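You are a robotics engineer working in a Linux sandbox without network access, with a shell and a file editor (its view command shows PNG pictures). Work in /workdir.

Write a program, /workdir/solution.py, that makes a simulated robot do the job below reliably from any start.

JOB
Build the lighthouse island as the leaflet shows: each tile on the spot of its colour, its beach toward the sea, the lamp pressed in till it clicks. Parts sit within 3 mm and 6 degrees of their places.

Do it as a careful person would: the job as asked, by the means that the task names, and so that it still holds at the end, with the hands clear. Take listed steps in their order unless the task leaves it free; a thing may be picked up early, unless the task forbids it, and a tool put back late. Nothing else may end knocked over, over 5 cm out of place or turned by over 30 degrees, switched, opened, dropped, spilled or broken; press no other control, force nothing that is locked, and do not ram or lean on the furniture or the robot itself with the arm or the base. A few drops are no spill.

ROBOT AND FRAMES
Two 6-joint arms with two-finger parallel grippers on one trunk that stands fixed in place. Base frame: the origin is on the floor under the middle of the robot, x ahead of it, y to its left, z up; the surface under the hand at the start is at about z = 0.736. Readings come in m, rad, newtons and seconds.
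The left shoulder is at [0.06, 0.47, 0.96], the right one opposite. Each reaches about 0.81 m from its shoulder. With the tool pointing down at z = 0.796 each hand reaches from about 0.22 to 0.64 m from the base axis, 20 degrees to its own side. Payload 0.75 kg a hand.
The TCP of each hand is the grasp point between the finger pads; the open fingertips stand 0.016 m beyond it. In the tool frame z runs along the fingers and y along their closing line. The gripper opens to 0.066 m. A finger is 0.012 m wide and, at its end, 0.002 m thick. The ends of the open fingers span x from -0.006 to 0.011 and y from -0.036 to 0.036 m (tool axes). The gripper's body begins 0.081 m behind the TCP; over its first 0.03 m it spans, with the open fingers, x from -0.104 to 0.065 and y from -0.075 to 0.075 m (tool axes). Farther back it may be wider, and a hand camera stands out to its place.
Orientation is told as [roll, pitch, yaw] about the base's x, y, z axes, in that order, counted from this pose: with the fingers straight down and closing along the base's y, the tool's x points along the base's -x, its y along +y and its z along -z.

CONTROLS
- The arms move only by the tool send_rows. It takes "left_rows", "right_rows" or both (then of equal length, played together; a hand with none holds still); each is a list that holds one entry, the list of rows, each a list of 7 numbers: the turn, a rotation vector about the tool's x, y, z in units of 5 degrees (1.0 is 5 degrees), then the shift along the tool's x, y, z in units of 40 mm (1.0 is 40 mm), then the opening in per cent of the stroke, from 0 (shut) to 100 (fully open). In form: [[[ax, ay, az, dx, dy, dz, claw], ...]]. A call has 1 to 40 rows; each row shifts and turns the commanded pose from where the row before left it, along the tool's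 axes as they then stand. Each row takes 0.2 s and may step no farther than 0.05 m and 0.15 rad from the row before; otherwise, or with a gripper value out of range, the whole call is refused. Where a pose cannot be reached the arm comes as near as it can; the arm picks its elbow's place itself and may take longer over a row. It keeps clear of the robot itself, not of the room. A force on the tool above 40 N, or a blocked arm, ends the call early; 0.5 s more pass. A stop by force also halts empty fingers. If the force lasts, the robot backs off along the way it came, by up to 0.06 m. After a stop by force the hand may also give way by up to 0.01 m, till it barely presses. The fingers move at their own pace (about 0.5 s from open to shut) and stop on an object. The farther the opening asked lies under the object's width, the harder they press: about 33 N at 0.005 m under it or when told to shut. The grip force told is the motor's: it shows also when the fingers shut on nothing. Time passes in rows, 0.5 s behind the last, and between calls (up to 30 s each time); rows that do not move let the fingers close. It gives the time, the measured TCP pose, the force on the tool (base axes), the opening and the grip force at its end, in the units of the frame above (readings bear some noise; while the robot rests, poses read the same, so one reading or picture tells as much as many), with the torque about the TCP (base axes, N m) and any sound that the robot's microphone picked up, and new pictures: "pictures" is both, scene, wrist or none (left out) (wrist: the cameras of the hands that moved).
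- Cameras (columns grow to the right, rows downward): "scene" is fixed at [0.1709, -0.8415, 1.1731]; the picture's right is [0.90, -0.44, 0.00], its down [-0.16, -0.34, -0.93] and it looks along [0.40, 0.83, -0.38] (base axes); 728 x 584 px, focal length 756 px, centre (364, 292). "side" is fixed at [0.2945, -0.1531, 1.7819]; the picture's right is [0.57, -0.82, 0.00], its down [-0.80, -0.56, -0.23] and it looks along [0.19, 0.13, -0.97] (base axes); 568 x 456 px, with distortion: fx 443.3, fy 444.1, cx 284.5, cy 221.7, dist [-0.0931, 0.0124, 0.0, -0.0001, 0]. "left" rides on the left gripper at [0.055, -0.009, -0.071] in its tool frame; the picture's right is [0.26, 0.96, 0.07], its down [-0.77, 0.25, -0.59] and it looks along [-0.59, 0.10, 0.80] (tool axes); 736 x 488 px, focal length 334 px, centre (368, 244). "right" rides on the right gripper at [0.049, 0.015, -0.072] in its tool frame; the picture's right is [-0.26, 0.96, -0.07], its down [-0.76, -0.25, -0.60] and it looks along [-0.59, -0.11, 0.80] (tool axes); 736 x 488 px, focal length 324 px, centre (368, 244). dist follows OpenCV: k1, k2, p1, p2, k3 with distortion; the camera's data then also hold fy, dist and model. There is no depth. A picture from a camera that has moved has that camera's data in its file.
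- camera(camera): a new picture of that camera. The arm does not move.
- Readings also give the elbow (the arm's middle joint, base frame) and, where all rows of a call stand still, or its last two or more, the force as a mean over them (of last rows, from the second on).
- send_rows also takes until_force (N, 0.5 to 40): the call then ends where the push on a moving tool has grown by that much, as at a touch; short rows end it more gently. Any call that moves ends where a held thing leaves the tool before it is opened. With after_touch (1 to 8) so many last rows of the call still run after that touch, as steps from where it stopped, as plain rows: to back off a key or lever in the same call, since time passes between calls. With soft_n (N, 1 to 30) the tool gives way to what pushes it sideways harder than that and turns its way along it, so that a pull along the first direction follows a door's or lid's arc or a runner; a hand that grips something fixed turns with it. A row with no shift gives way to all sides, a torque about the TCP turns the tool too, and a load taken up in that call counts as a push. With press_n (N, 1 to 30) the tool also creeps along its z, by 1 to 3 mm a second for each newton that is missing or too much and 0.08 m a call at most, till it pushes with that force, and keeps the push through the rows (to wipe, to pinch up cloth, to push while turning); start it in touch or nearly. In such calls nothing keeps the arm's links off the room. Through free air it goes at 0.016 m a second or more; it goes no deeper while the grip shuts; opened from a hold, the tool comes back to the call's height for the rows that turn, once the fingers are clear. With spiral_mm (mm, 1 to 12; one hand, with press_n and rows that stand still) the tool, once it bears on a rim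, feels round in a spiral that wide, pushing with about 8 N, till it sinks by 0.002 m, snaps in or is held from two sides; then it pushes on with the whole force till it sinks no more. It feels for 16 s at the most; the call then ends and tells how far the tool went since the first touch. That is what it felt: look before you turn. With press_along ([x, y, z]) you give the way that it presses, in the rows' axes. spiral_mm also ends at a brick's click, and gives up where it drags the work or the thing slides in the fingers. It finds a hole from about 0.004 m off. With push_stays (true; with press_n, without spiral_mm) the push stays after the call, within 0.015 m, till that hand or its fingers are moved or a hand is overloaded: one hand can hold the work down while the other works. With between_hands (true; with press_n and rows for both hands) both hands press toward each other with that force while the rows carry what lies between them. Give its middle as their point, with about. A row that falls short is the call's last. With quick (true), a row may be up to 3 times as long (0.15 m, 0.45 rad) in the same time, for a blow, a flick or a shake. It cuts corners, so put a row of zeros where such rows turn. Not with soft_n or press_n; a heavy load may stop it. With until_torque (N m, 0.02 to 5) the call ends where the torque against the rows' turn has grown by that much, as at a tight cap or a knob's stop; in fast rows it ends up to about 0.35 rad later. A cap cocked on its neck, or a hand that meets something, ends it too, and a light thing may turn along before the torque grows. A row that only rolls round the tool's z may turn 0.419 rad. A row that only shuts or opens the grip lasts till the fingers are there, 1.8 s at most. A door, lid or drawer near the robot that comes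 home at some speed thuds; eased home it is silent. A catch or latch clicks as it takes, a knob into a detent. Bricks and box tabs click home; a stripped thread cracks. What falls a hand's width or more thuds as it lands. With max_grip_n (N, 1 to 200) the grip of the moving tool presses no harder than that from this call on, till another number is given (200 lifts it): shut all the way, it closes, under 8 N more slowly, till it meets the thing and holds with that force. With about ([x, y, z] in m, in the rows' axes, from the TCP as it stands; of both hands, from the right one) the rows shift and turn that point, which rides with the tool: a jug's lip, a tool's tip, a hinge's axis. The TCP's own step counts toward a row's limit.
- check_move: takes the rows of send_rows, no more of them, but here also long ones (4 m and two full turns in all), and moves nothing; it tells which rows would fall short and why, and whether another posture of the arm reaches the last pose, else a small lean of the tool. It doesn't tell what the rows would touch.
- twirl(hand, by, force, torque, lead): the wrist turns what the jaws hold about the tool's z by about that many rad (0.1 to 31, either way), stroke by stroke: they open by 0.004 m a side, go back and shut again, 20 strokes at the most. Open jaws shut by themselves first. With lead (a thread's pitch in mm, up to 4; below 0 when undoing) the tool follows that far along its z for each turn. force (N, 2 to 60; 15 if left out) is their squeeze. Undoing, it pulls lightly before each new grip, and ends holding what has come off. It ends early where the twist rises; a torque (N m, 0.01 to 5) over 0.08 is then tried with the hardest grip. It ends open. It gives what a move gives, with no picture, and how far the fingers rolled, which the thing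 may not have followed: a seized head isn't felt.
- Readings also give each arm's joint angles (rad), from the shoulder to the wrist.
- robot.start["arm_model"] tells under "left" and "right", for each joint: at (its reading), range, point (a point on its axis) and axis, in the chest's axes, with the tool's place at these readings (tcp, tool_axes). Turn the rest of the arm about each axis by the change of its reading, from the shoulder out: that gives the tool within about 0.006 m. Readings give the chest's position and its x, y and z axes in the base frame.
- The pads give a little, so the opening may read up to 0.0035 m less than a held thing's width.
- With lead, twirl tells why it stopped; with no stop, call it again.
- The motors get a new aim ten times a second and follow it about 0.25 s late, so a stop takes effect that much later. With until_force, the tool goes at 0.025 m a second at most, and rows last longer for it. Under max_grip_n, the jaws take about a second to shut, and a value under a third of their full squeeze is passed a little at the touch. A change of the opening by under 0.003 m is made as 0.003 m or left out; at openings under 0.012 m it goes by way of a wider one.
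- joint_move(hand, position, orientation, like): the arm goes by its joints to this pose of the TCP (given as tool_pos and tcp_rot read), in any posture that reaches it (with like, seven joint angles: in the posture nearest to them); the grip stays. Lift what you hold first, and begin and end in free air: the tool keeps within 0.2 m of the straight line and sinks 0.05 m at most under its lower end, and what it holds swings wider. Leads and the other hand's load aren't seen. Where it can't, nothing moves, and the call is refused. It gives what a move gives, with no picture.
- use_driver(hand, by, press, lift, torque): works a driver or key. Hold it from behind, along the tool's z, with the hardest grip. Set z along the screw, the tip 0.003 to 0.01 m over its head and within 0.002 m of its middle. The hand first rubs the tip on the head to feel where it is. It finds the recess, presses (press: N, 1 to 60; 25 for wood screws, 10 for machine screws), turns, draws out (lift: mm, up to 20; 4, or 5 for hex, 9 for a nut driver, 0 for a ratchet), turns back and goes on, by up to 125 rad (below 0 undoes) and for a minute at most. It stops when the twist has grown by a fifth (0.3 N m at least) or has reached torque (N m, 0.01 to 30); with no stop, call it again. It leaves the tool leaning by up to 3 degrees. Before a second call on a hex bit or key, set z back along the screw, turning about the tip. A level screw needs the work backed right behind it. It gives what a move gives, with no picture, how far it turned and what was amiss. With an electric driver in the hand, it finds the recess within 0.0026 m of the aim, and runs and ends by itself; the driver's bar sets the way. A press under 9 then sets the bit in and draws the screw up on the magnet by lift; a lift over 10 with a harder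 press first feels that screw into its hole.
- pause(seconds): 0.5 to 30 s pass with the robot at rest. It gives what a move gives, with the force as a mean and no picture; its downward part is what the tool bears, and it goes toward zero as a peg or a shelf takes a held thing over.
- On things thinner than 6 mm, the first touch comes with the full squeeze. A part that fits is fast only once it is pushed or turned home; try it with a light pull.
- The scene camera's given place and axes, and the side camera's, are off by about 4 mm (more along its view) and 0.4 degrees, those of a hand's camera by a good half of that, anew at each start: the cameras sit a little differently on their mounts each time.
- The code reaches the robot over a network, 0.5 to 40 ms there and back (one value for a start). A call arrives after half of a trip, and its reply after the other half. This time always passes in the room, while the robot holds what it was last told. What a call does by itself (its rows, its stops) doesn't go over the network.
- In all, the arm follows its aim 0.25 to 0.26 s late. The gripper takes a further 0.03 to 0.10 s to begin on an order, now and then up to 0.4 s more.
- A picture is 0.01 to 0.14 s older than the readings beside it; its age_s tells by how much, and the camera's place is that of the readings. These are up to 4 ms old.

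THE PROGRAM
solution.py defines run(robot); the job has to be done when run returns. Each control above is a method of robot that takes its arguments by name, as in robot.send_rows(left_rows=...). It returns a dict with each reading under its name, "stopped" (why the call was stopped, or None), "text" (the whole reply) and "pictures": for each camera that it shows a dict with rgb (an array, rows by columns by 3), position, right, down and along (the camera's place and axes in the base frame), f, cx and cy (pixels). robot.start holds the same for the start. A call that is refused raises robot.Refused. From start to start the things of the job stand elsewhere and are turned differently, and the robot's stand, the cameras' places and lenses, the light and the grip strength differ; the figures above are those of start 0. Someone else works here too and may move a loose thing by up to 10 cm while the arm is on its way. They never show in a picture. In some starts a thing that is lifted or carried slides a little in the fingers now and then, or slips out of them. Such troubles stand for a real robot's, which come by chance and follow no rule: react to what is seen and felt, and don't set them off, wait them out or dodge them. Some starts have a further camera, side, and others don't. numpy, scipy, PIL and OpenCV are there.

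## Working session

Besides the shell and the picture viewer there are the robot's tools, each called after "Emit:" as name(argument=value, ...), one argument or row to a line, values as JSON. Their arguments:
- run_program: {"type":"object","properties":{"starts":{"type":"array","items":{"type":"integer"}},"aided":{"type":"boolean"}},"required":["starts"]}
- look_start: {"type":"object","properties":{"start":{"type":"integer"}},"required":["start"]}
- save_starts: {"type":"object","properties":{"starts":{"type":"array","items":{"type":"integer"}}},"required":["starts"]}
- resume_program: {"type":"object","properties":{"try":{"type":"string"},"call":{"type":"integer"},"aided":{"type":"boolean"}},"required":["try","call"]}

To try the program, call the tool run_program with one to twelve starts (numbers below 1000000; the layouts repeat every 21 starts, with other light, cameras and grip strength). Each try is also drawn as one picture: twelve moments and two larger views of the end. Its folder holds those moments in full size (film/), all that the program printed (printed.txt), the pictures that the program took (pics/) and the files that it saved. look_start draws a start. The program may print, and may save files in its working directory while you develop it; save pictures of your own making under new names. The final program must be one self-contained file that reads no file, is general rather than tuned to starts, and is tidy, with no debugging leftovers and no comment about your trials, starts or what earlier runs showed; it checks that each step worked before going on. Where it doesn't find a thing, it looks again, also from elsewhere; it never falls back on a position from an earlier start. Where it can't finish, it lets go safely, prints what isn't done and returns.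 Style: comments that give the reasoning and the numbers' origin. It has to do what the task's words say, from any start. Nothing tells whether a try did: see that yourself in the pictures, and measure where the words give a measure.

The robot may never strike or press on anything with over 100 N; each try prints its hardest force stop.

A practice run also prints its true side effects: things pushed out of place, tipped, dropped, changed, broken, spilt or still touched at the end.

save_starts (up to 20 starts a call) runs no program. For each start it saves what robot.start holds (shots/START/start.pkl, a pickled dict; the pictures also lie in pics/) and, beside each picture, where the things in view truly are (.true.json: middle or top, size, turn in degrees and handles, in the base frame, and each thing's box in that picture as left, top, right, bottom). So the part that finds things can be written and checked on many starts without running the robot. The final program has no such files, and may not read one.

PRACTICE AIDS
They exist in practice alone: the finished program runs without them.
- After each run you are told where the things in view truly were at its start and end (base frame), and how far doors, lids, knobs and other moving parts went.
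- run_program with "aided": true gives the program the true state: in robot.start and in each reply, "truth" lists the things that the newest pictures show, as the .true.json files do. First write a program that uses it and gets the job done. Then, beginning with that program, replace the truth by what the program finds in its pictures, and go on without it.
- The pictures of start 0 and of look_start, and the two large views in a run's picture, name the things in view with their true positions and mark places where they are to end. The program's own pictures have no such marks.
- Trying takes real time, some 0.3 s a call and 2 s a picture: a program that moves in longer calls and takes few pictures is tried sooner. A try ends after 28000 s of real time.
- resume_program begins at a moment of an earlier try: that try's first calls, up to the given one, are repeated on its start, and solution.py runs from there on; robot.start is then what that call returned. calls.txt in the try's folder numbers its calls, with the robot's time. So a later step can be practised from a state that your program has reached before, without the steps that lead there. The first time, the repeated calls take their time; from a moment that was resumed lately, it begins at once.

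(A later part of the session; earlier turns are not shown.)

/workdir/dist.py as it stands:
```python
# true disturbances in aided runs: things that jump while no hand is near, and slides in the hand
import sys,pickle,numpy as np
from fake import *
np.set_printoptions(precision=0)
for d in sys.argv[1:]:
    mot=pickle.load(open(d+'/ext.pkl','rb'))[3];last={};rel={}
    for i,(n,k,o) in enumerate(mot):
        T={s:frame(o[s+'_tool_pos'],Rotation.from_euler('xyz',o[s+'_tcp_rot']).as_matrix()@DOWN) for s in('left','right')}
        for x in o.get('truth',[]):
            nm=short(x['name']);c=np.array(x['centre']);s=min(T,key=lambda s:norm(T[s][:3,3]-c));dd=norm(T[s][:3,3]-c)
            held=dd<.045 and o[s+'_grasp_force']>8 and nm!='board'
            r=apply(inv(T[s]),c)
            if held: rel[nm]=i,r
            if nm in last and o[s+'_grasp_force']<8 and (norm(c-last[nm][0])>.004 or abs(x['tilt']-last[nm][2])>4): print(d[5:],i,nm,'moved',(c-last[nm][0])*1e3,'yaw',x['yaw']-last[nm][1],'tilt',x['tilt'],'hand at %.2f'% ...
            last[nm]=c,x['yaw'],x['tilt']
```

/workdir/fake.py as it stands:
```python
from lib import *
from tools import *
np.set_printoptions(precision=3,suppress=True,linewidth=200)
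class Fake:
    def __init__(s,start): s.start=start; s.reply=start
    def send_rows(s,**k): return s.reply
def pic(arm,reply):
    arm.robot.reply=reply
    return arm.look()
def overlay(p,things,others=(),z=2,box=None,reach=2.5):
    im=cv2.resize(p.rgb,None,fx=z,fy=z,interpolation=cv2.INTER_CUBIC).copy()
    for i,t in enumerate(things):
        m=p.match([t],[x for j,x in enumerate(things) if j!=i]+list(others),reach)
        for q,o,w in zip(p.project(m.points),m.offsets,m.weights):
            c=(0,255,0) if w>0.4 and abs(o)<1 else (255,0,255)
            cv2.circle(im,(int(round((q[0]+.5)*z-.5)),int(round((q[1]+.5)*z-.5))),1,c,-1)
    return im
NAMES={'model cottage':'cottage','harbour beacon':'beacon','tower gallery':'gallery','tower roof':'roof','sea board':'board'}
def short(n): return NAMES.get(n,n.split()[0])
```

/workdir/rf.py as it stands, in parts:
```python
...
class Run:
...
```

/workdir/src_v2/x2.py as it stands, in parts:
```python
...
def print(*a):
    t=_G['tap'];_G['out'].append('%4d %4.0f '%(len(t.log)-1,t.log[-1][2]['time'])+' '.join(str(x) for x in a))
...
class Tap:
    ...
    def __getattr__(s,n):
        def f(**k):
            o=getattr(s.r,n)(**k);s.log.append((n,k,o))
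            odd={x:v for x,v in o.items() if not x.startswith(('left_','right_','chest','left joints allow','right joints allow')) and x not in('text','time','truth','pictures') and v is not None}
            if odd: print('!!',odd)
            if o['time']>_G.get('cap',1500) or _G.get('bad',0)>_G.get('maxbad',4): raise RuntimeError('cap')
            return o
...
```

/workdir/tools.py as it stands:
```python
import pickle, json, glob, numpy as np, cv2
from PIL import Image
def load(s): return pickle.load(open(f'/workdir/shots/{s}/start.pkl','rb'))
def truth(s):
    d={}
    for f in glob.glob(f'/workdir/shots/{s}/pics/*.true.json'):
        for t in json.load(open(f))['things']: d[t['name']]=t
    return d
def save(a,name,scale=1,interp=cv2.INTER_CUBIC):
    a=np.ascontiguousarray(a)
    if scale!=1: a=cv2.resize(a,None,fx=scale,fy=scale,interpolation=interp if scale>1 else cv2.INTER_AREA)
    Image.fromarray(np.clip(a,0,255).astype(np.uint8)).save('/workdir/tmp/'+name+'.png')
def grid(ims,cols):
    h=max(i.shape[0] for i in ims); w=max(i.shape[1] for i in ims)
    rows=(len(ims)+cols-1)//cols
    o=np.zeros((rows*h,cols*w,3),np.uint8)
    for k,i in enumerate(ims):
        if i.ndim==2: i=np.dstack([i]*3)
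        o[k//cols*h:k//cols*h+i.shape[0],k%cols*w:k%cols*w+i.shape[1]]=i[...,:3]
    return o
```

```bash
cd /workdir && cut -c1-220 runs/014_start11/dbg.txt | head -70; echo ------; grep -n "BEGIN lamp" runs/014_start18/dbg.txt | head -1; sed -n '/BEGIN lamp/,$p' runs/014_start18/dbg.txt | cut -c1-200 | head -90
```

```text
  16   34   SEARCH ('wide', 'red', 'slim', 'gallery', 'lamp', 'lantern', 'roof')
  24   55 SURVEY right [ -1.3   2.2   2.4  13.1  37.  -34.5  -1.8   0.5   0.7  -2.4   0.2  -0.2   0.    0.   -0. ] [512.4 -47.4 741.7   0.    0.  105.5] 0.9624
  39   97   SEARCH ('rock', 'forest', 'crag', 'heath', 'garden', 'harbour', 'field', 'beacon', 'cottage')
  47  120 SURVEY left [ 24.7   1.8  -5.  -54.8  16.  107.5   4.4  -0.2  -3.2   0.4  -1.    0.9 -12.    1.9  -2.6] [512.4 -47.4 741.7   0.    0.  105.5] 0.9624
  51  160     see_island board q0.62 n582 [-0.2 -0.3  0.  -0.  -0.   0. ]
  55  166     poise 3 [ 2.2 -0.8 -2.  -0.1  0.4] -> [-0.5 -0.1  0.2 -0.1  0.5]
  56  167     shut 0.0
  61  177     see_island board q0.00 n602 [-0.1 -0.1 -0.   0.  -0.  -0. ]
  61  177 setback: the board is not where it was
  74  207     see_island board q0.19 n371 [ 0.9  0.7 -0.7 -0.   0.  -0.5]
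  74  207     see_island board q0.41 n1168 [ 0.9  0.3 -0.2  0.  -0.1 -0.6]
  74  207     see_island board q0.31 n1292 [ 0.7  0.5  0.2 -0.  -0.  -0.6]
  74  207     see_island board q0.41 n1184 [ 0.6  0.4 -0.3 -0.  -0.  -0.5]
  74  207     see_island board q0.14 n404 [ 0.7 -0.4 -0.4 -0.  -0.  -0.6]
  74  207     see_island board q0.35 n1733 [ 1.  -0.8 -0.3 -0.  -0.1 -0.6]
  74  207     see_island board q0.29 n1308 [ 0.9 -0.5  0.   0.  -0.  -0.6]
  74  207     see_island board q0.35 n1489 [ 0.7 -0.8 -0.3  0.  -0.  -0.5]
  74  207     see_island board q0.09 n694 [-1.1  0.3 -0.3 -0.   0.   0.6]
  74  207     see_island board q0.20 n1476 [-0.6 -0.7 -0.4 -0.  -0.   1.3]
  74  207     see_island board q0.18 n1689 [-0.8 -0.5  0.1  0.  -0.   1.4]
  74  207     see_island board q0.22 n1393 [-1.  -0.8 -0.3  0.  -0.1  1.4]
  77  244     see_island board q0.02 n1010 [ 0.5  0.1 -2.  -0.   0.1 -0.4]
  77  244 setback: the board is not where it was
  90  276     see_island board q0.19 n396 [ 1.1  0.4 -0.9 -0.   0.  -0.6]
  90  276     see_island board q0.41 n1174 [ 1.   0.2 -0.5  0.  -0.1 -0.5]
  90  276     see_island board q0.32 n1304 [ 0.8  0.6  0.2  0.  -0.  -0.5]
  90  276     see_island board q0.41 n1168 [ 0.9  0.5  0.  -0.  -0.1 -0.4]
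  90  276     see_island board q0.15 n419 [ 0.7 -0.6 -0.7 -0.   0.   1.1]
  90  276     see_island board q0.35 n1733 [ 1.  -0.9 -0.4 -0.1 -0.1  1.5]
  90  276     see_island board q0.30 n1314 [ 0.9 -0.5  0.1  0.  -0.1  1.5]
  90  276     see_island board q0.34 n1490 [ 1.1 -0.7 -0.  -0.  -0.1  1.5]
  90  276     see_island board q0.09 n717 [-0.7 -0.3 -0.7 -0.   0.   1. ]
  90  276     see_island board q0.20 n1483 [-0.6 -0.8 -0.6 -0.1  0.   1.3]
  90  276     see_island board q0.18 n1688 [-0.8 -0.5  0.   0.  -0.   1.5]
  90  276     see_island board q0.22 n1366 [-0.6 -0.7 -0.1  0.  -0.1  1.5]
  93  313     see_island board q0.02 n1010 [ 1.  -0.3 -2.2 -0.1  0.1 -0.4]
  93  313 setback: the board is not where it was
 106  344     see_island board q0.20 n374 [ 1.2  0.4 -0.5 -0.   0.  -0.5]
 106  344     see_island board q0.41 n1181 [ 0.7  0.3 -0.5  0.  -0.1 -0.5]
 106  344     see_island board q0.31 n1301 [ 0.9  0.6  0.2  0.  -0.1 -0.6]
 106  344     see_island board q0.42 n1160 [ 0.7  0.9 -0.   0.  -0.1 -0.5]
 106  344     see_island board q0.13 n403 [ 0.9 -0.7 -0.4 -0.   0.   1.2]
 106  344     see_island board q0.35 n1734 [ 0.8 -0.8 -0.5 -0.1 -0.1  1.5]
 106  344     see_island board q0.29 n1318 [ 0.9 -0.5  0.1  0.  -0.1  1.4]
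 106  344     see_island board q0.34 n1488 [ 0.9 -0.3 -0.1  0.  -0.1  1.5]
 106  344     see_island board q0.08 n768 [-0.8  0.  -0.3 -0.   0.   0.6]
 106  344     see_island board q0.20 n1482 [-0.8 -0.7 -0.6 -0.   0.   1.3]
 106  344     see_island board q0.18 n1688 [-0.7 -0.4  0.1  0.  -0.1  1.4]
 106  344     see_island board q0.22 n1361 [-0.9 -0.3 -0.1  0.  -0.1  1.5]
 109  382     see_island board q0.02 n1010 [ 0.7  0.1 -2.2 -0.1  0.1 -0.7]
 109  382 setback: the board is not where it was
 122  413     see_island board q0.18 n376 [ 0.8  0.6 -1.  -0.   0.  -0.6]
 122  413     see_island board q0.41 n1159 [ 0.8  0.5 -0.5  0.  -0.1 -0.5]
 122  413     see_island board q0.32 n1295 [ 0.8  1.   0.3  0.1 -0.1 -0.5]
 122  413     see_island board q0.42 n1162 [ 0.8  0.5  0.1 -0.  -0.1 -0.5]
 122  413     see_island board q0.13 n399 [ 0.9 -0.6 -1.  -0.   0.  -0.5]
 122  413     see_island board q0.34 n1729 [ 0.8 -0.7 -0.4 -0.  -0.1 -0.6]
 122  413     see_island board q0.29 n1315 [ 1.  -0.1  0.2  0.1 -0.1 -0.5]
 122  413     see_island board q0.35 n1490 [ 0.9 -0.7  0.2  0.  -0.1 -0.4]
 122  413     see_island board q0.09 n700 [-0.7 -0.5 -1.1 -0.   0.  -0.6]
 122  413     see_island board q0.20 n1471 [-0.7 -0.6 -0.6 -0.  -0.  -0.7]
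 122  413     see_island board q0.18 n1686 [-0.8 -0.1  0.2  0.1 -0.1 -0.5]
 122  413     see_island board q0.22 n1374 [-0.7 -0.8  0.1  0.  -0.1 -0.4]
 125  450     see_island board q0.02 n1007 [ 0.3  0.5 -1.5 -0.   0.1 -0.3]
 125  450 setback: the board is not where it was
 138  482     see_island board q0.19 n371 [ 1.1  0.4 -0.6 -0.   0.  -0.6]
 138  482     see_island board q0.42 n1186 [ 0.7  0.4 -0.3  0.1 -0.1 -0.6]
 138  482     see_island board q0.32 n1304 [ 0.8  0.3  0.2 -0.  -0.1 -0.6]
 138  482     see_island board q0.42 n1174 [ 0.9  0.5 -0.3 -0.  -0.1 -0.4]
 138  482     see_island board q0.14 n401 [ 0.9 -0.7 -0.4 -0.   0.   1.2]
------
242: 384  782 BEGIN lamp
 384  782 BEGIN lamp
 387  790     see_part lamp q0.69 n67 [-1.   0.6 -0.4  0.   0.   0.7]
 389  794     see_part lamp q0.67 n40 [-0.   0.5 -0.1  0.   0.  -0.1]
 389  794     poise 0 [ 1.1 -0.3  0.3  0.1  0.2] -> [ 1.1 -0.3  0.3  0.1  0.2]
 390  795     shut 11.9
 390  795   picked cost 0.15 w13.2 tilt10  [ 0.4 -0.5 -0.3 -0.   0.2 -0.1]
 393  806     see_held lamp q0.43 n32 [-0.1 -0.6 -0.7 -5.8  3.8  0.1]
 393  806     see_island board q0.67 n1022 [-0.5 -0.3  2.6  0.2  0.6  0.4]
 398  812     poise 4 [ 0.4 -1.1  1.5 -0.2  0.3] -> [ 0.1 -0.4  1.8 -0.1  0.3]
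 399  814     sink 4.8 [ 0.5 -0.9 -2.9 -0.2  0.8] lead [ 1 -7  0  1 -7 -1] F [-1.1 -0.1  1.1] w11.6
 400  815     press 6.0 [ 0.6 -0.5 -6.6 -0.2  1.3] lead [-1 -1  3  4  0 -4] F [-2.4 -0.6  4.8] w11.6
 401  816     press 9.0 [-0.2 -0.6 -7.3 -0.2  1. ] lead [-2 10  9  7 -1 -5] F [-3.8 -0.5  9.8] w11.9
 402  818     press 12.0 [-0.4 -0.9 -7.4 -0.2  1. ] lead [-2 17 14  6 -1 -5] F [ 4.5  0.2 16.4] w11.9
 403  819     press 15.0 [-0.4 -0.9 -7.5 -0.2  1. ] lead [-2 24 16  6  1 -5] F [ 3.4 -1.2 17.9] w11.9
 404  821     press 18.0 [-0.3 -1.1 -8.1 -0.2  1.1] lead [-1 29 19  3  1 -3] F [-1.8 -0.4 19.5] w11.9
 405  822     press 21.0 [-0.3 -1.1 -8.3 -0.2  1.1] lead [-1 36 23  3  2 -3] F [ 3.  -0.2 21.3] w11.9
 406  823     press 24.0 [  0.7  -0.9 -11.9  -0.2   1.4] lead [-2 41 17  5  8 -4] F [ 2.4 -0.6 22.3] w11.9
 407  825     press 27.0 [  0.6  -1.1 -13.5  -0.2   1.5] lead [-3 49 26  7  0 -6] F [ 2.3 -0.2 26.5] w11.9
 408  826     press 30.0 [ -0.1  -1.7 -13.8  -0.3   1.2] lead [-2 57 29  3  3 -3] F [ 3.  -0.9 31.6] w11.9
 409  827 !! {'stopped': 'stopped in row 4 (right hand): the force on the tool passed its limit at 40 N (the readings are from after the stop); the commanded pose is now the measured one', 'stops so f
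 409  827 setback: the right arm stopped: stopped in row 4 (right hand): the force on the tool passed its limit at 40 N (the readings are from after the stop); the commanded pose is now the measured o
 410  828 !! {'stops so far': '1, the hardest at 40 N'}
 411  830 !! {'stops so far': '1, the hardest at 40 N'}
 412  835 !! {'stops so far': '1, the hardest at 40 N'}
 413  837 !! {'stops so far': '1, the hardest at 40 N'}
 414  839 !! {'stops so far': '1, the hardest at 40 N'}
 414  839     press 4.0 [ -55.3  200.7 -169.9    0.5    2.2] lead [ -1   7  -1 -25   2  13] F [-2.5  0.1  1.2] w11.9
 415  840 !! {'stops so far': '1, the hardest at 40 N'}
 416  841 !! {'stops so far': '1, the hardest at 40 N'}
 417  844 !! {'stops so far': '1, the hardest at 40 N'}
 417  844 BEGIN lamp
 418  845 !! {'stops so far': '1, the hardest at 40 N'}
 419  850 !! {'stops so far': '1, the hardest at 40 N'}
 420  850 !! {'stops so far': '1, the hardest at 40 N'}
 420  850     see_part lamp q0.00 n71 [-0.  0.  0. -0. -0.  0.]
 420  850     UNSEEN
 420  850   SEARCH ['lamp']
 421  859 !! {'stops so far': '1, the hardest at 40 N'}
 422  860 !! {'stops so far': '1, the hardest at 40 N'}
 423  862 !! {'stops so far': '1, the hardest at 40 N'}
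 424  862 !! {'stops so far': '1, the hardest at 40 N'}
 425  866 !! {'stops so far': '1, the hardest at 40 N'}
 426  867 !! {'stops so far': '1, the hardest at 40 N'}
 427  871 !! {'stops so far': '1, the hardest at 40 N'}
 428  872 !! {'stops so far': '1, the hardest at 40 N'}
 429  876 !! {'stops so far': '1, the hardest at 40 N'}
 430  877 !! {'stops so far': '1, the hardest at 40 N'}
 431  880 !! {'stops so far': '1, the hardest at 40 N'}
 432  881 !! {'stops so far': '1, the hardest at 40 N'}
 433  885 !! {'stops so far': '1, the hardest at 40 N'}
 434  886 !! {'stops so far': '1, the hardest at 40 N'}
 435  890 !! {'stops so far': '1, the hardest at 40 N'}
 436  891 !! {'stops so far': '1, the hardest at 40 N'}
 437  895 !! {'stops so far': '1, the hardest at 40 N'}
 438  896 !! {'stops so far': '1, the hardest at 40 N'}
 439  903 !! {'stops so far': '1, the hardest at 40 N'}
 440  904 !! {'stops so far': '1, the hardest at 40 N'}
 441  908 !! {'stops so far': '1, the hardest at 40 N'}
 442  909 !! {'stops so far': '1, the hardest at 40 N'}
 443  913 !! {'stops so far': '1, the hardest at 40 N'}
 444  914 !! {'stops so far': '1, the hardest at 40 N'}
 445  918 !! {'stops so far': '1, the hardest at 40 N'}
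 446  919 !! {'stops so far': '1, the hardest at 40 N'}
 446  919 setback: not to be seen: lamp
 447  920 !! {'stops so far': '1, the hardest at 40 N'}
 448  921 !! {'stops so far': '1, the hardest at 40 N'}
 449  924 !! {'stops so far': '1, the hardest at 40 N'}
 449  924 BEGIN lamp
 450  925 !! {'stops so far': '1, the hardest at 40 N'}
 451  933 !! {'stops so far': '1, the hardest at 40 N'}
 452  934 !! {'stops so far': '1, the hardest at 40 N'}
 452  934     see_part lamp q0.00 n73 [-0.  0.  0. -0. -0. -0.]
 452  934     UNSEEN
 452  934   SEARCH ['lamp']
 453  942 !! {'stops so far': '1, the hardest at 40 N'}
 454  943 !! {'stops so far': '1, the hardest at 40 N'}
 455  945 !! {'stops so far': '1, the hardest at 40 N'}
 456  946 !! {'stops so far': '1, the hardest at 40 N'}
 457  950 !! {'stops so far': '1, the hardest at 40 N'}
 458  950 !! {'stops so far': '1, the hardest at 40 N'}
 459  955 !! {'stops so far': '1, the hardest at 40 N'}
 460  956 !! {'stops so far': '1, the hardest at 40 N'}
 461  960 !! {'stops so far': '1, the hardest at 40 N'}
 462  960 !! {'stops so far': '1, the hardest at 40 N'}
 463  964 !! {'stops so far': '1, the hardest at 40 N'}
 464  964 !! {'stops so far': '1, the hardest at 40 N'}
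 465  969 !! {'stops so far': '1, the hardest at 40 N'}
 466  969 !! {'stops so far': '1, the hardest at 40 N'}
 467  974 !! {'stops so far': '1, the hardest at 40 N'}
 468  974 !! {'stops so far': '1, the hardest at 40 N'}
```

```bash
cd /workdir && for i in 10 12 13 14 15 16 17 18 19; do echo "== $i: $(grep -c snap runs/014_start$i/dbg.txt) snaps; $(tail -1 runs/014_start$i/dbg.txt | cut -c1-80)"; grep -E "setback|NOT YET|SEARCH|!!" runs/014_start$i/dbg.txt | cut -c1-130; done
```

```text
== 10: 1 snaps;  460  911 The island is built.
  16   34   SEARCH ('wide', 'red', 'slim', 'gallery', 'lamp', 'lantern', 'roof')
  39   98   SEARCH ('rock', 'forest', 'crag', 'heath', 'garden', 'harbour', 'field', 'beacon', 'cottage')
 227  482 NOT YET garden
 413  818 !! {'heard': 'snap'}
== 12: 1 snaps;  458  939 The island is built.
  16   34   SEARCH ('wide', 'red', 'slim', 'gallery', 'lamp', 'lantern', 'roof')
  39   95   SEARCH ('rock', 'forest', 'crag', 'heath', 'garden', 'harbour', 'field', 'beacon', 'cottage')
 188  429 NOT YET forest
 229  508 NOT YET crag
 410  847 !! {'heard': 'snap'}
== 13: 1 snaps;  484  958 The island is built.
  16   34   SEARCH ('wide', 'red', 'slim', 'gallery', 'lamp', 'lantern', 'roof')
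  39   95   SEARCH ('rock', 'forest', 'crag', 'heath', 'garden', 'harbour', 'field', 'beacon', 'cottage')
 160  368   SEARCH ['forest']
 227  496 NOT YET harbour
 423  850 !! {'heard': 'snap'}
== 14: 1 snaps;  454  977 The island is built.
  16   42   SEARCH ('wide', 'red', 'slim', 'gallery', 'lamp', 'lantern', 'roof')
  39  104   SEARCH ('rock', 'forest', 'crag', 'heath', 'garden', 'harbour', 'field', 'beacon', 'cottage')
 202  454 NOT YET field
 237  528 NOT YET crag
 413  886 !! {'heard': 'snap'}
== 15: 1 snaps;  456  927 The island is built.
  16   44   SEARCH ('wide', 'red', 'slim', 'gallery', 'lamp', 'lantern', 'roof')
  39  106   SEARCH ('rock', 'forest', 'crag', 'heath', 'garden', 'harbour', 'field', 'beacon', 'cottage')
 210  468 !! {'left hand out of reach, approached as far as the arm can': "row 25 (row 25: the arm would meet the robot's body; sh
 210  468 setback: the left arm stopped: left hand out of reach, approached as far as the arm can
 398  816 !! {'heard': 'snap'}
== 16: 1 snaps;  449  901 The island is built.
  16   36   SEARCH ('wide', 'red', 'slim', 'gallery', 'lamp', 'lantern', 'roof')
  39   97   SEARCH ('rock', 'forest', 'crag', 'heath', 'garden', 'harbour', 'field', 'beacon', 'cottage')
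 219  473 NOT YET garden
 401  808 !! {'heard': 'snap'}
== 17: 1 snaps;  500  974 The island is built.
  16   34   SEARCH ('wide', 'red', 'slim', 'gallery', 'lamp', 'lantern', 'roof')
  39   97   SEARCH ('rock', 'forest', 'crag', 'heath', 'garden', 'harbour', 'field', 'beacon', 'cottage')
 180  387   SEARCH ['garden']
 427  845 !! {'heard': 'snap'}
== 18: 0 snaps; 
  16   37   SEARCH ('wide', 'red', 'slim', 'gallery', 'lamp', 'lantern', 'roof')
  39   99   SEARCH ('rock', 'forest', 'crag', 'heath', 'garden', 'harbour', 'field', 'beacon', 'cottage')
 194  408   SEARCH ['field']
 236  496 NOT YET forest
 409  827 !! {'stopped': 'stopped in row 4 (right hand): the force on the tool passed its limit at 40 N (the readings are from aft
 409  827 setback: the right arm stopped: stopped in row 4 (right hand): the force on the tool passed its limit at 40 N (the readi
 410  828 !! {'stops so far': '1, the hardest at 40 N'}
 411  830 !! {'stops so far': '1, the hardest at 40 N'}
 412  835 !! {'stops so far': '1, the hardest at 40 N'}
 413  837 !! {'stops so far': '1, the hardest at 40 N'}
 414  839 !! {'stops so far': '1, the hardest at 40 N'}
 415  840 !! {'stops so far': '1, the hardest at 40 N'}
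 416  841 !! {'stops so far': '1, the hardest at 40 N'}
 417  844 !! {'stops so far': '1, the hardest at 40 N'}
 418  845 !! {'stops so far': '1, the hardest at 40 N'}
 419  850 !! {'stops so far': '1, the hardest at 40 N'}
 420  850 !! {'stops so far': '1, the hardest at 40 N'}
 420  850   SEARCH ['lamp']
 421  859 !! {'stops so far': '1, the hardest at 40 N'}
 422  860 !! {'stops so far': '1, the hardest at 40 N'}
 423  862 !! {'stops so far': '1, the hardest at 40 N'}
 424  862 !! {'stops so far': '1, the hardest at 40 N'}
 425  866 !! {'stops so far': '1, the hardest at 40 N'}
 426  867 !! {'stops so far': '1, the hardest at 40 N'}
 427  871 !! {'stops so far': '1, the hardest at 40 N'}
 428  872 !! {'stops so far': '1, the hardest at 40 N'}
 429  876 !! {'stops so far': '1, the hardest at 40 N'}
 430  877 !! {'stops so far': '1, the hardest at 40 N'}
 431  880 !! {'stops so far': '1, the hardest at 40 N'}
 432  881 !! {'stops so far': '1, the hardest at 40 N'}
 433  885 !! {'stops so far': '1, the hardest at 40 N'}
 434  886 !! {'stops so far': '1, the hardest at 40 N'}
 435  890 !! {'stops so far': '1, the hardest at 40 N'}
 436  891 !! {'stops so far': '1, the hardest at 40 N'}
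 437  895 !! {'stops so far': '1, the hardest at 40 N'}
 438  896 !! {'stops so far': '1, the hardest at 40 N'}
 439  903 !! {'stops so far': '1, the hardest at 40 N'}
 440  904 !! {'stops so far': '1, the hardest at 40 N'}
 441  908 !! {'stops so far': '1, the hardest at 40 N'}
 442  909 !! {'stops so far': '1, the hardest at 40 N'}
 443  913 !! {'stops so far': '1, the hardest at 40 N'}
 444  914 !! {'stops so far': '1, the hardest at 40 N'}
 445  918 !! {'stops so far': '1, the hardest at 40 N'}
 446  919 !! {'stops so far': '1, the hardest at 40 N'}
 446  919 setback: not to be seen: lamp
 447  920 !! {'stops so far': '1, the hardest at 40 N'}
 448  921 !! {'stops so far': '1, the hardest at 40 N'}
 449  924 !! {'stops so far': '1, the hardest at 40 N'}
 450  925 !! {'stops so far': '1, the hardest at 40 N'}
 451  933 !! {'stops so far': '1, the hardest at 40 N'}
 452  934 !! {'stops so far': '1, the hardest at 40 N'}
 452  934   SEARCH ['lamp']
 453  942 !! {'stops so far': '1, the hardest at 40 N'}
 454  943 !! {'stops so far': '1, the hardest at 40 N'}
 455  945 !! {'stops so far': '1, the hardest at 40 N'}
 456  946 !! {'stops so far': '1, the hardest at 40 N'}
 457  950 !! {'stops so far': '1, the hardest at 40 N'}
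 458  950 !! {'stops so far': '1, the hardest at 40 N'}
 459  955 !! {'stops so far': '1, the hardest at 40 N'}
 460  956 !! {'stops so far': '1, the hardest at 40 N'}
 461  960 !! {'stops so far': '1, the hardest at 40 N'}
 462  960 !! {'stops so far': '1, the hardest at 40 N'}
 463  964 !! {'stops so far': '1, the hardest at 40 N'}
 464  964 !! {'stops so far': '1, the hardest at 40 N'}
 465  969 !! {'stops so far': '1, the hardest at 40 N'}
 466  969 !! {'stops so far': '1, the hardest at 40 N'}
 467  974 !! {'stops so far': '1, the hardest at 40 N'}
 468  974 !! {'stops so far': '1, the hardest at 40 N'}
 469  978 !! {'stops so far': '1, the hardest at 40 N'}
 470  979 !! {'stops so far': '1, the hardest at 40 N'}
 471  986 !! {'stops so far': '1, the hardest at 40 N'}
 472  987 !! {'stops so far': '1, the hardest at 40 N'}
 473  991 !! {'stops so far': '1, the hardest at 40 N'}
 474  992 !! {'stops so far': '1, the hardest at 40 N'}
 475  996 !! {'stops so far': '1, the hardest at 40 N'}
 476  997 !! {'stops so far': '1, the hardest at 40 N'}
 477 1001 !! {'stops so far': '1, the hardest at 40 N'}
 478 1002 !! {'stops so far': '1, the hardest at 40 N'}
 478 1002 setback: not to be seen: lamp
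 479 1004 !! {'stops so far': '1, the hardest at 40 N'}
 480 1005 !! {'stops so far': '1, the hardest at 40 N'}
 481 1007 !! {'stops so far': '1, the hardest at 40 N'}
 482 1009 !! {'stops so far': '1, the hardest at 40 N'}
 483 1016 !! {'stops so far': '1, the hardest at 40 N'}
 484 1017 !! {'stops so far': '1, the hardest at 40 N'}
 484 1017   SEARCH ['lamp']
 485 1026 !! {'stops so far': '1, the hardest at 40 N'}
 486 1027 !! {'stops so far': '1, the hardest at 40 N'}
 487 1028 !! {'stops so far': '1, the hardest at 40 N'}
 488 1029 !! {'stops so far': '1, the hardest at 40 N'}
 489 1033 !! {'stops so far': '1, the hardest at 40 N'}
 490 1034 !! {'stops so far': '1, the hardest at 40 N'}
 491 1038 !! {'stops so far': '1, the hardest at 40 N'}
 492 1039 !! {'stops so far': '1, the hardest at 40 N'}
 493 1043 !! {'stops so far': '1, the hardest at 40 N'}
 494 1044 !! {'stops so far': '1, the hardest at 40 N'}
 495 1047 !! {'stops so far': '1, the hardest at 40 N'}
 496 1048 !! {'stops so far': '1, the hardest at 40 N'}
 497 1052 !! {'stops so far': '1, the hardest at 40 N'}
 498 1053 !! {'stops so far': '1, the hardest at 40 N'}
 499 1057 !! {'stops so far': '1, the hardest at 40 N'}
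 500 1058 !! {'stops so far': '1, the hardest at 40 N'}
 501 1062 !! {'stops so far': '1, the hardest at 40 N'}
 502 1062 !! {'stops so far': '1, the hardest at 40 N'}
 503 1070 !! {'stops so far': '1, the hardest at 40 N'}
 504 1070 !! {'stops so far': '1, the hardest at 40 N'}
 505 1075 !! {'stops so far': '1, the hardest at 40 N'}
 506 1075 !! {'stops so far': '1, the hardest at 40 N'}
 507 1080 !! {'stops so far': '1, the hardest at 40 N'}
 508 1080 !! {'stops so far': '1, the hardest at 40 N'}
 509 1084 !! {'stops so far': '1, the hardest at 40 N'}
 510 1085 !! {'stops so far': '1, the hardest at 40 N'}
 510 1085 setback: not to be seen: lamp
 511 1087 !! {'stops so far': '1, the hardest at 40 N'}
 512 1088 !! {'stops so far': '1, the hardest at 40 N'}
 513 1090 !! {'stops so far': '1, the hardest at 40 N'}
 514 1092 !! {'stops so far': '1, the hardest at 40 N'}
 515 1100 !! {'stops so far': '1, the hardest at 40 N'}
 516 1100 !! {'stops so far': '1, the hardest at 40 N'}
 516 1100   SEARCH ['lamp']
 517 1109 !! {'stops so far': '1, the hardest at 40 N'}
== 19: 1 snaps;  447  888 The island is built.
  16   34   SEARCH ('wide', 'red', 'slim', 'gallery', 'lamp', 'lantern', 'roof')
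  39   95   SEARCH ('rock', 'forest', 'crag', 'heath', 'garden', 'harbour', 'field', 'beacon', 'cottage')
 303  612 !! {'stopped': 'stopped in row 6 (right hand): the held thing left the tool; the commanded pose is now the measured one'
 303  612 setback: the right arm stopped: stopped in row 6 (right hand): the held thing left the tool; the commanded pose is now t
 304  613   SEARCH ['red']
 398  796 !! {'heard': 'snap'}
```

```bash
cd /workdir && sed -i "s/x not in('text','time','truth','pictures')/x not in('text','time','truth','pictures','stops so far')/" src/x2.py && python dist.py runs/014_start11 runs/014_start18 runs/014_start19 | cut -c1-200 | grep -iE "==|board|lamp|red|gallery" | head -30; ls runs/014_start11 | head -20; cat rf.py | head -50; cat ov.py
```

```text
014_start11 52 board moved [40. -4.  0.] yaw -1.0 tilt 0 hand at 0.12
calls.txt
dbg.txt
ext.pkl
film
film.png
o0051_board.jpg
o0061_board.jpg
o0074_board.jpg
o0077_board.jpg
o0090_board.jpg
o0093_board.jpg
o0106_board.jpg
o0109_board.jpg
o0122_board.jpg
o0125_board.jpg
o0138_board.jpg
o0141_board.jpg
o0154_board.jpg
o0157_board.jpg
o0170_board.jpg
# offline refits of logged looks
import pickle
from fake import *
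class Run:
    def __init__(s,d):
        s.st,s.keep,s.tracks,s.mot=pickle.load(open('runs/'+d.replace('_','_start')+'/ext.pkl','rb'));s.d=d
        s.arms={k:Arm(Fake(s.st),k) for k in('left','right')}
        t=s.tracks[-1];s.B=Bench(np.eye(4),t['mm']/MM,t['spots'])
    def pic(s,t):
        a=s.arms[t['side']];a.correct(t['errors']);o=dict(s.keep[t['i']]);o['pictures']={k:dict(v,rgb=cv2.imdecode(v['rgb'],1)) for k,v in o['pictures'].items()}
        return a,pic(a,o)
    def th(s,l): return [(s.B.shapes[n],p) for n,p in l]
    def true(s,i,name):
        for x in s.mot[i][2]['truth']:
            if short(x['name'])==name:
                return frame(np.array(x['centre'])-s.B.shapes[name].middle*[0,0,1],rz(x['yaw']*DEG)),x['tilt']
        return None,0
def crop(p,im,th,z=2,h=170):
    x,y=(p.project(apply(th[1],th[0].middle))*z).astype(int)
    im=np.pad(im,((h,h),(h,h),(0,0)));return im[y:y+2*h,x:x+2*h]
import sys,glob,cv2,numpy as np
from tools import *
# usage: ov.py cols scale x0,y0,x1,y1 run:pattern ...
cols=int(sys.argv[1]);sc=float(sys.argv[2]);x0,y0,x1,y1=map(int,sys.argv[3].split(','));ims=[]
for a in sys.argv[4:]:
    r,p,*k=a.split(':');F=sorted(glob.glob(f'runs/{r.replace("_","_start")}/o*{p}*.jpg'))
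    if k: F=[F[int(i)] for i in k[0].split(',')]
    for f in F:
        im=cv2.imread(f)[y0:y1,x0:x1,::-1].copy();cv2.putText(im,f[5:-4],(3,20),0,.7,(255,255,255),4);cv2.putText(im,f[5:-4],(3,20),0,.7,(0,0,0),2);ims.append(im)
save(grid(ims,cols),'a',sc)
```

```bash
cd /workdir && python ov.py 2 0.5 0,0,1472,976 014_11:board:0,1,2,3; python - <<'E'
from rf import *
r=Run('014_11')
for i in (50,51,52,53,55,56,57,58,59,60,61,74,77):
    o=r.mot[i][2]
    for x in o.get('truth') or []:
        if 'board' in x['name'] or 'sea' in x['name']: print(i,x['centre'],x['yaw'],x['tilt'],o['left_tool_pos'],o['right_tool_pos'])
E
```

```text
50 [0.523, -0.05, 0.753] -75.0 0 [0.3738, 0.4007, 1.0211] [0.4451, -0.0424, 0.8182]
51 [0.523, -0.05, 0.753] -75.0 0 [0.3738, 0.4007, 1.0211] [0.4451, -0.0424, 0.8182]
52 [0.563, -0.054, 0.753] -76.0 0 [0.3738, 0.4007, 1.0212] [0.4421, -0.0421, 0.7715]
53 [0.563, -0.054, 0.753] -76.0 0 [0.3738, 0.4007, 1.0212] [0.4436, -0.0404, 0.7713]
55 [0.563, -0.054, 0.753] -76.0 0 [0.3738, 0.4007, 1.0212] [0.4449, -0.0402, 0.7739]
56 [0.563, -0.054, 0.753] -76.0 0 [0.3738, 0.4007, 1.0212] [0.4457, -0.0401, 0.7742]
57 [0.563, -0.054, 0.753] -76.0 0 [0.3738, 0.4007, 1.0212] [0.3256, -0.0437, 0.7674]
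58 [0.563, -0.054, 0.753] -76.0 0 [0.3738, 0.4007, 1.0212] [0.3252, -0.0433, 0.7669]
59 [0.563, -0.054, 0.753] -76.0 0 [0.3738, 0.4007, 1.0212] [0.3257, -0.0435, 0.7672]
60 [0.563, -0.054, 0.753] -76.0 0 [0.3738, 0.4007, 1.0212] [0.3264, -0.0433, 0.8094]
61 [0.563, -0.054, 0.753] -76.0 0 [0.3738, 0.4007, 1.0212] [0.3264, -0.0433, 0.8094]
74 [0.563, -0.054, 0.753] -76.0 0 [0.3739, 0.4007, 1.0214] [0.3058, -0.0467, 0.913]
77 [0.563, -0.054, 0.753] -76.0 0 [0.3739, 0.4007, 1.0215] [0.3727, -0.0428, 0.8175]
```

View /workdir/tmp/a.png

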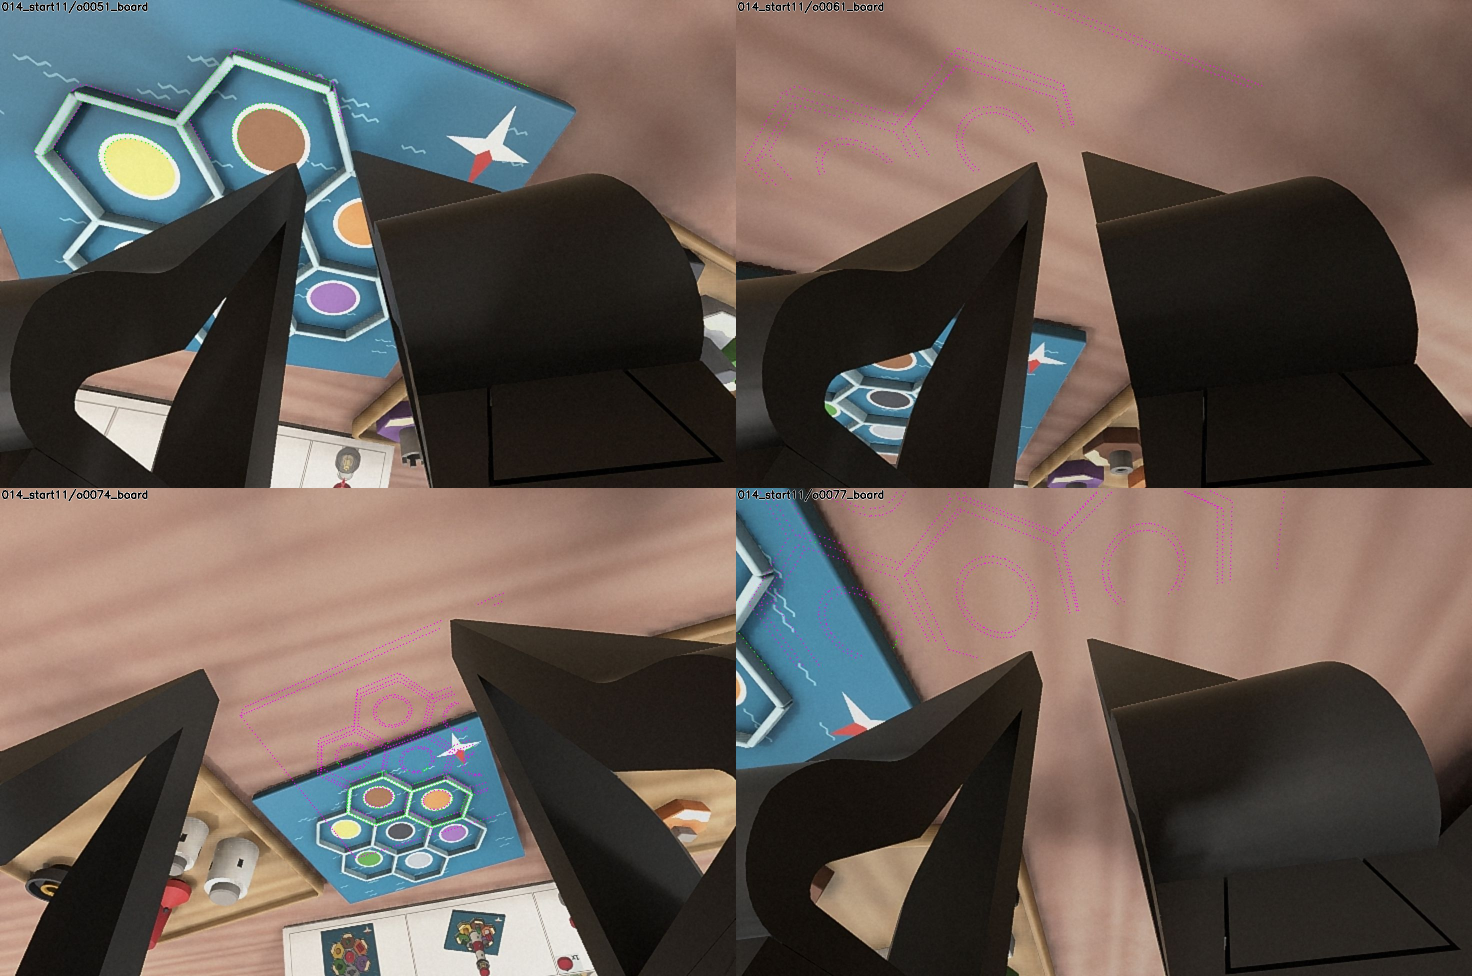

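```bash
cd /workdir && for d in runs/013_* runs/014_start1[02-9]; do echo "== $d"; sed -n '/BEGIN lamp/,/PLACED lamp\|setback/p' $d/dbg.txt | head -24 | awk '/see_held|snap|picked/{print substr($0,10,80)} /press|sink/{match($0,/\[[^]]*\]/); s=substr($0,RSTART+1,RLENGTH-2); split(s,a," "); printf " %s:%s",$4,a[3]}END{print ""}' | tr -s ' ' | tr '\n' ' '; echo; done; cat runs/01[34]_*/dbg.txt | grep "see_island" | awk '{print substr($5,2,4)}' | sort | uniq -c | tr '\n' ' ' | tr -s ' '
```

```text
== runs/013_start0
 picked cost 0.47 w12.2 tilt5 [-0.7 -0. -1.2 -0.2 0. 0.2]  see_held lamp q0.43 n55 [ 0.1 -0.1 0.1 -0.1 0.2 0. ]  5.7:-0.5 6.0:-1.8 9.0:-3.1 12.0:-3.9 !! {'heard': 'snap'}  15.0:-7.2 
== runs/013_start1
 picked cost 0.10 w13.0 tilt15 [-0. 0.1 0.2 0.1 0.1 0.3]  see_held lamp q0.36 n90 [-0.1 -0.4 0.4 -0.6 0.4 -0. ]  5.3:-3.3 6.0:-4.5 9.0:-5.5 !! {'heard': 'snap'}  12.0:-8.8 
== runs/013_start2
 picked cost 0.20 w14.0 tilt20 [-0.3 0.3 0.5 0. 0.4 0. ]  see_held lamp q0.43 n79 [ 0.1 -0.2 0.3 0.4 0. -0. ]  6.5:-2. 6.0:-7.3 9.0:-7.6 !! {'heard': 'snap'}  12.0:-8.7 
== runs/013_start4
 picked cost 0.10 w13.4 tilt15 [-0.4 0.5 -0.3 0. 0.1 0. ]  see_held lamp q0.36 n64 [ 0.2 -0.1 0.8 0.2 -0.7 -7. ]  5.7:-3.4 6.0:-6.6 9.0:-6.8 !! {'heard': 'snap'}  12.0:-7.7 
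== runs/013_start5
 picked cost 0.07 w12.9 tilt10 [-1.1 0.6 0.9 -0.2 0.3 0.6]  see_held lamp q0.27 n75 [ 0.5 -0.6 1. 0.6 0.9 -0. ]  4.4:-2. 6.0:-5.9 9.0:-6.3 12.0:-6.3 15.0:-6.3 18.0:-6.3 21.0:-6.4 24.0:-6.4 27.0:-6.6 30.0:-6.2 33.0:-6.2 
== runs/013_start6
 picked cost 0.08 w12.7 tilt15 [ 0.1 -0.2 0.7 -0.2 0.1 -0. ]  see_held lamp q0.32 n70 [-0. -0. -0.1 -0.4 0. 0. ]  6.3:-2.2 6.0:-7.1 !! {'heard': 'snap'}  9.0:-8.4 
== runs/013_start8
 picked cost 0.12 w12.5 tilt15 [-0.5 0.3 1.1 -0.1 0.1 0.2]  see_held lamp q0.46 n56 [-0.5 -1. 0.9 0.1 0. 7. ]  5.1:-5.1 6.0:-5.5 9.0:-5.8 12.0:-5.9 !! {'heard': 'snap'}  15.0:-7.2 
== runs/013_start9
 picked cost 0.10 w11.9 tilt15 [-0.9 1. -1.4 -0.2 0.3 0.3]  see_held lamp q0.34 n65 [ 0.7 1. -1.4 -0.3 0.3 -7. ]  6.6:-1.4 6.0:-3.5 9.0:-4.4 12.0:-5.5 !! {'heard': 'snap'}  15.0:-9.1 
== runs/014_start10
 picked cost 0.08 w12.8 tilt15 [ 0.1 -0.6 0. -0.4 0.1 -0.4]  see_held lamp q0.38 n78 [0. 0.1 0.1 0.3 0.1 0. ]  6.8:-1.5 6.0:-2.8 9.0:-3.6 12.0:-4.2 !! {'heard': 'snap'}  15.0:-8.5 
== runs/014_start12
 picked cost 0.07 w13.4 tilt15 [-0. -0. -0.4 -0.1 0.1 -0.2]  see_held lamp q0.30 n62 [ 0. 0.4 0.2 -0.2 -0.1 0. ]  6.3:-1.1 6.0:-2.5 9.0:-3.7 12.0:-4.5 15.0:-5.4 !! {'heard': 'snap'}  18.0:-8.5 
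== runs/014_start13
 picked cost 0.07 w13.5 tilt15 [ 0. -0.2 0. -0. 0.2 -0.1]  see_held lamp q0.39 n102 [-0.2 -0.6 0.2 -1.1 0.4 0. ]  7.1:-0.8 6.0:-2.6 9.0:-3.3 12.0:-5.3 15.0:-5.5 !! {'heard': 'snap'}  18.0:-9.3 
== runs/014_start14
 picked cost 0.07 w13.2 tilt10 [-0. 0.9 -0.4 -0. 0.2 -0.1]  see_held lamp q0.35 n72 [ 0.5 0.2 0.1 0.7 -0.9 -0. ]  5.6:-2.7 6.0:-6.6 9.0:-7.1 !! {'heard': 'snap'}  12.0:-8.1 
== runs/014_start15
 picked cost 0.26 w13.4 tilt15 [-0.4 0.1 -0.4 -0.3 -0.1 -0.1]  see_held lamp q0.40 n89 [ 0.2 -0. -0.2 -0.5 -0. 0. ]  5.8:-2.1 6.0:-7.2 9.0:-7.4 12.0:-7.6 15.0:-7.6 !! {'heard': 'snap'}  18.0:-8.6 
== runs/014_start16
 picked cost 0.64 w12.7 tilt10 [-1.3 -0.2 -1.2 -0.1 0.3 -0.2]  see_held lamp q0.27 n68 [ 0.1 0.2 0.1 -0.2 -0.1 0. ]  7.1:-1.6 6.0:-2.9 9.0:-4.1 12.0:-5.5 !! {'heard': 'snap'}  15.0:-7.9 
== runs/014_start17
 picked cost 0.08 w12.7 tilt15 [-0.4 0.8 0.7 0. 0. -0.1]  see_held lamp q0.48 n64 [ 0.8 1.1 -3.3 -1.2 0.6 -0. ]  5.6:-4.9 6.0:-7.8 9.0:-8.2 !! {'heard': 'snap'}  12.0:-9.4 
== runs/014_start18
 picked cost 0.15 w13.2 tilt10 [ 0.4 -0.5 -0.3 -0. 0.2 -0.1]  see_held lamp q0.43 n32 [-0.1 -0.6 -0.7 -5.8 3.8 0.1]  4.8:-2.9 6.0:-6.6 9.0:-7.3 12.0:-7.4 15.0:-7.5 18.0:-8.1 21.0:-8.3 24.0:-11.9 27.0:-13.5 30.0:-13.8 
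== runs/014_start19
 picked cost 0.13 w13.6 tilt20 [-0.6 0.9 0.1 -0. 0.3 -0.1]  see_held lamp q0.43 n84 [-0.1 0.3 -0.1 -0.4 0.2 0.1]  6.6:-2.1 6.0:-3.2 9.0:-4.2 12.0:-5. 15.0:-5.5 !! {'heard': 'snap'}  18.0:-9.2 
 1 0.00 1 0.01 7 0.02 4 0.08 3 0.09 1 0.10 4 0.13 3 0.14 1 0.15 2 0.17 9 0.18 3 0.19 8 0.20 2 0.21 7 0.22 1 0.23 6 0.29 2 0.30 2 0.31 6 0.32 4 0.34 12 0.35 11 0.41 5 0.42 1 0.44 1 0.46 2 0.47 3 0.48 3 0.49 6 0.50 5 0.51 9 0.52 9 0.53 12 0.54 6 0.55 16 0.56 20 0.57 27 0.58 24 0.59 30 0.60 35 0.61 25 0.62 30 0.63 34 0.64 43 0.65 40 0.66 34 0.67 43 0.68 34 0.69 30 0.70 22 0.71 24 0.72 17 0.73 9 0.74 10 0.75 6 0.76 3 0.77 2 0.79 1 0.83 
```

```bash
cd /workdir && python ov.py 4 1.3 560,200,860,520 014_18:lamp:2 013_5:lamp:2 014_10:lamp:2 014_12:lamp:2 014_13:lamp:2 014_14:lamp:2 014_15:lamp:2 014_16:lamp:2
```

```text
(no output)
```

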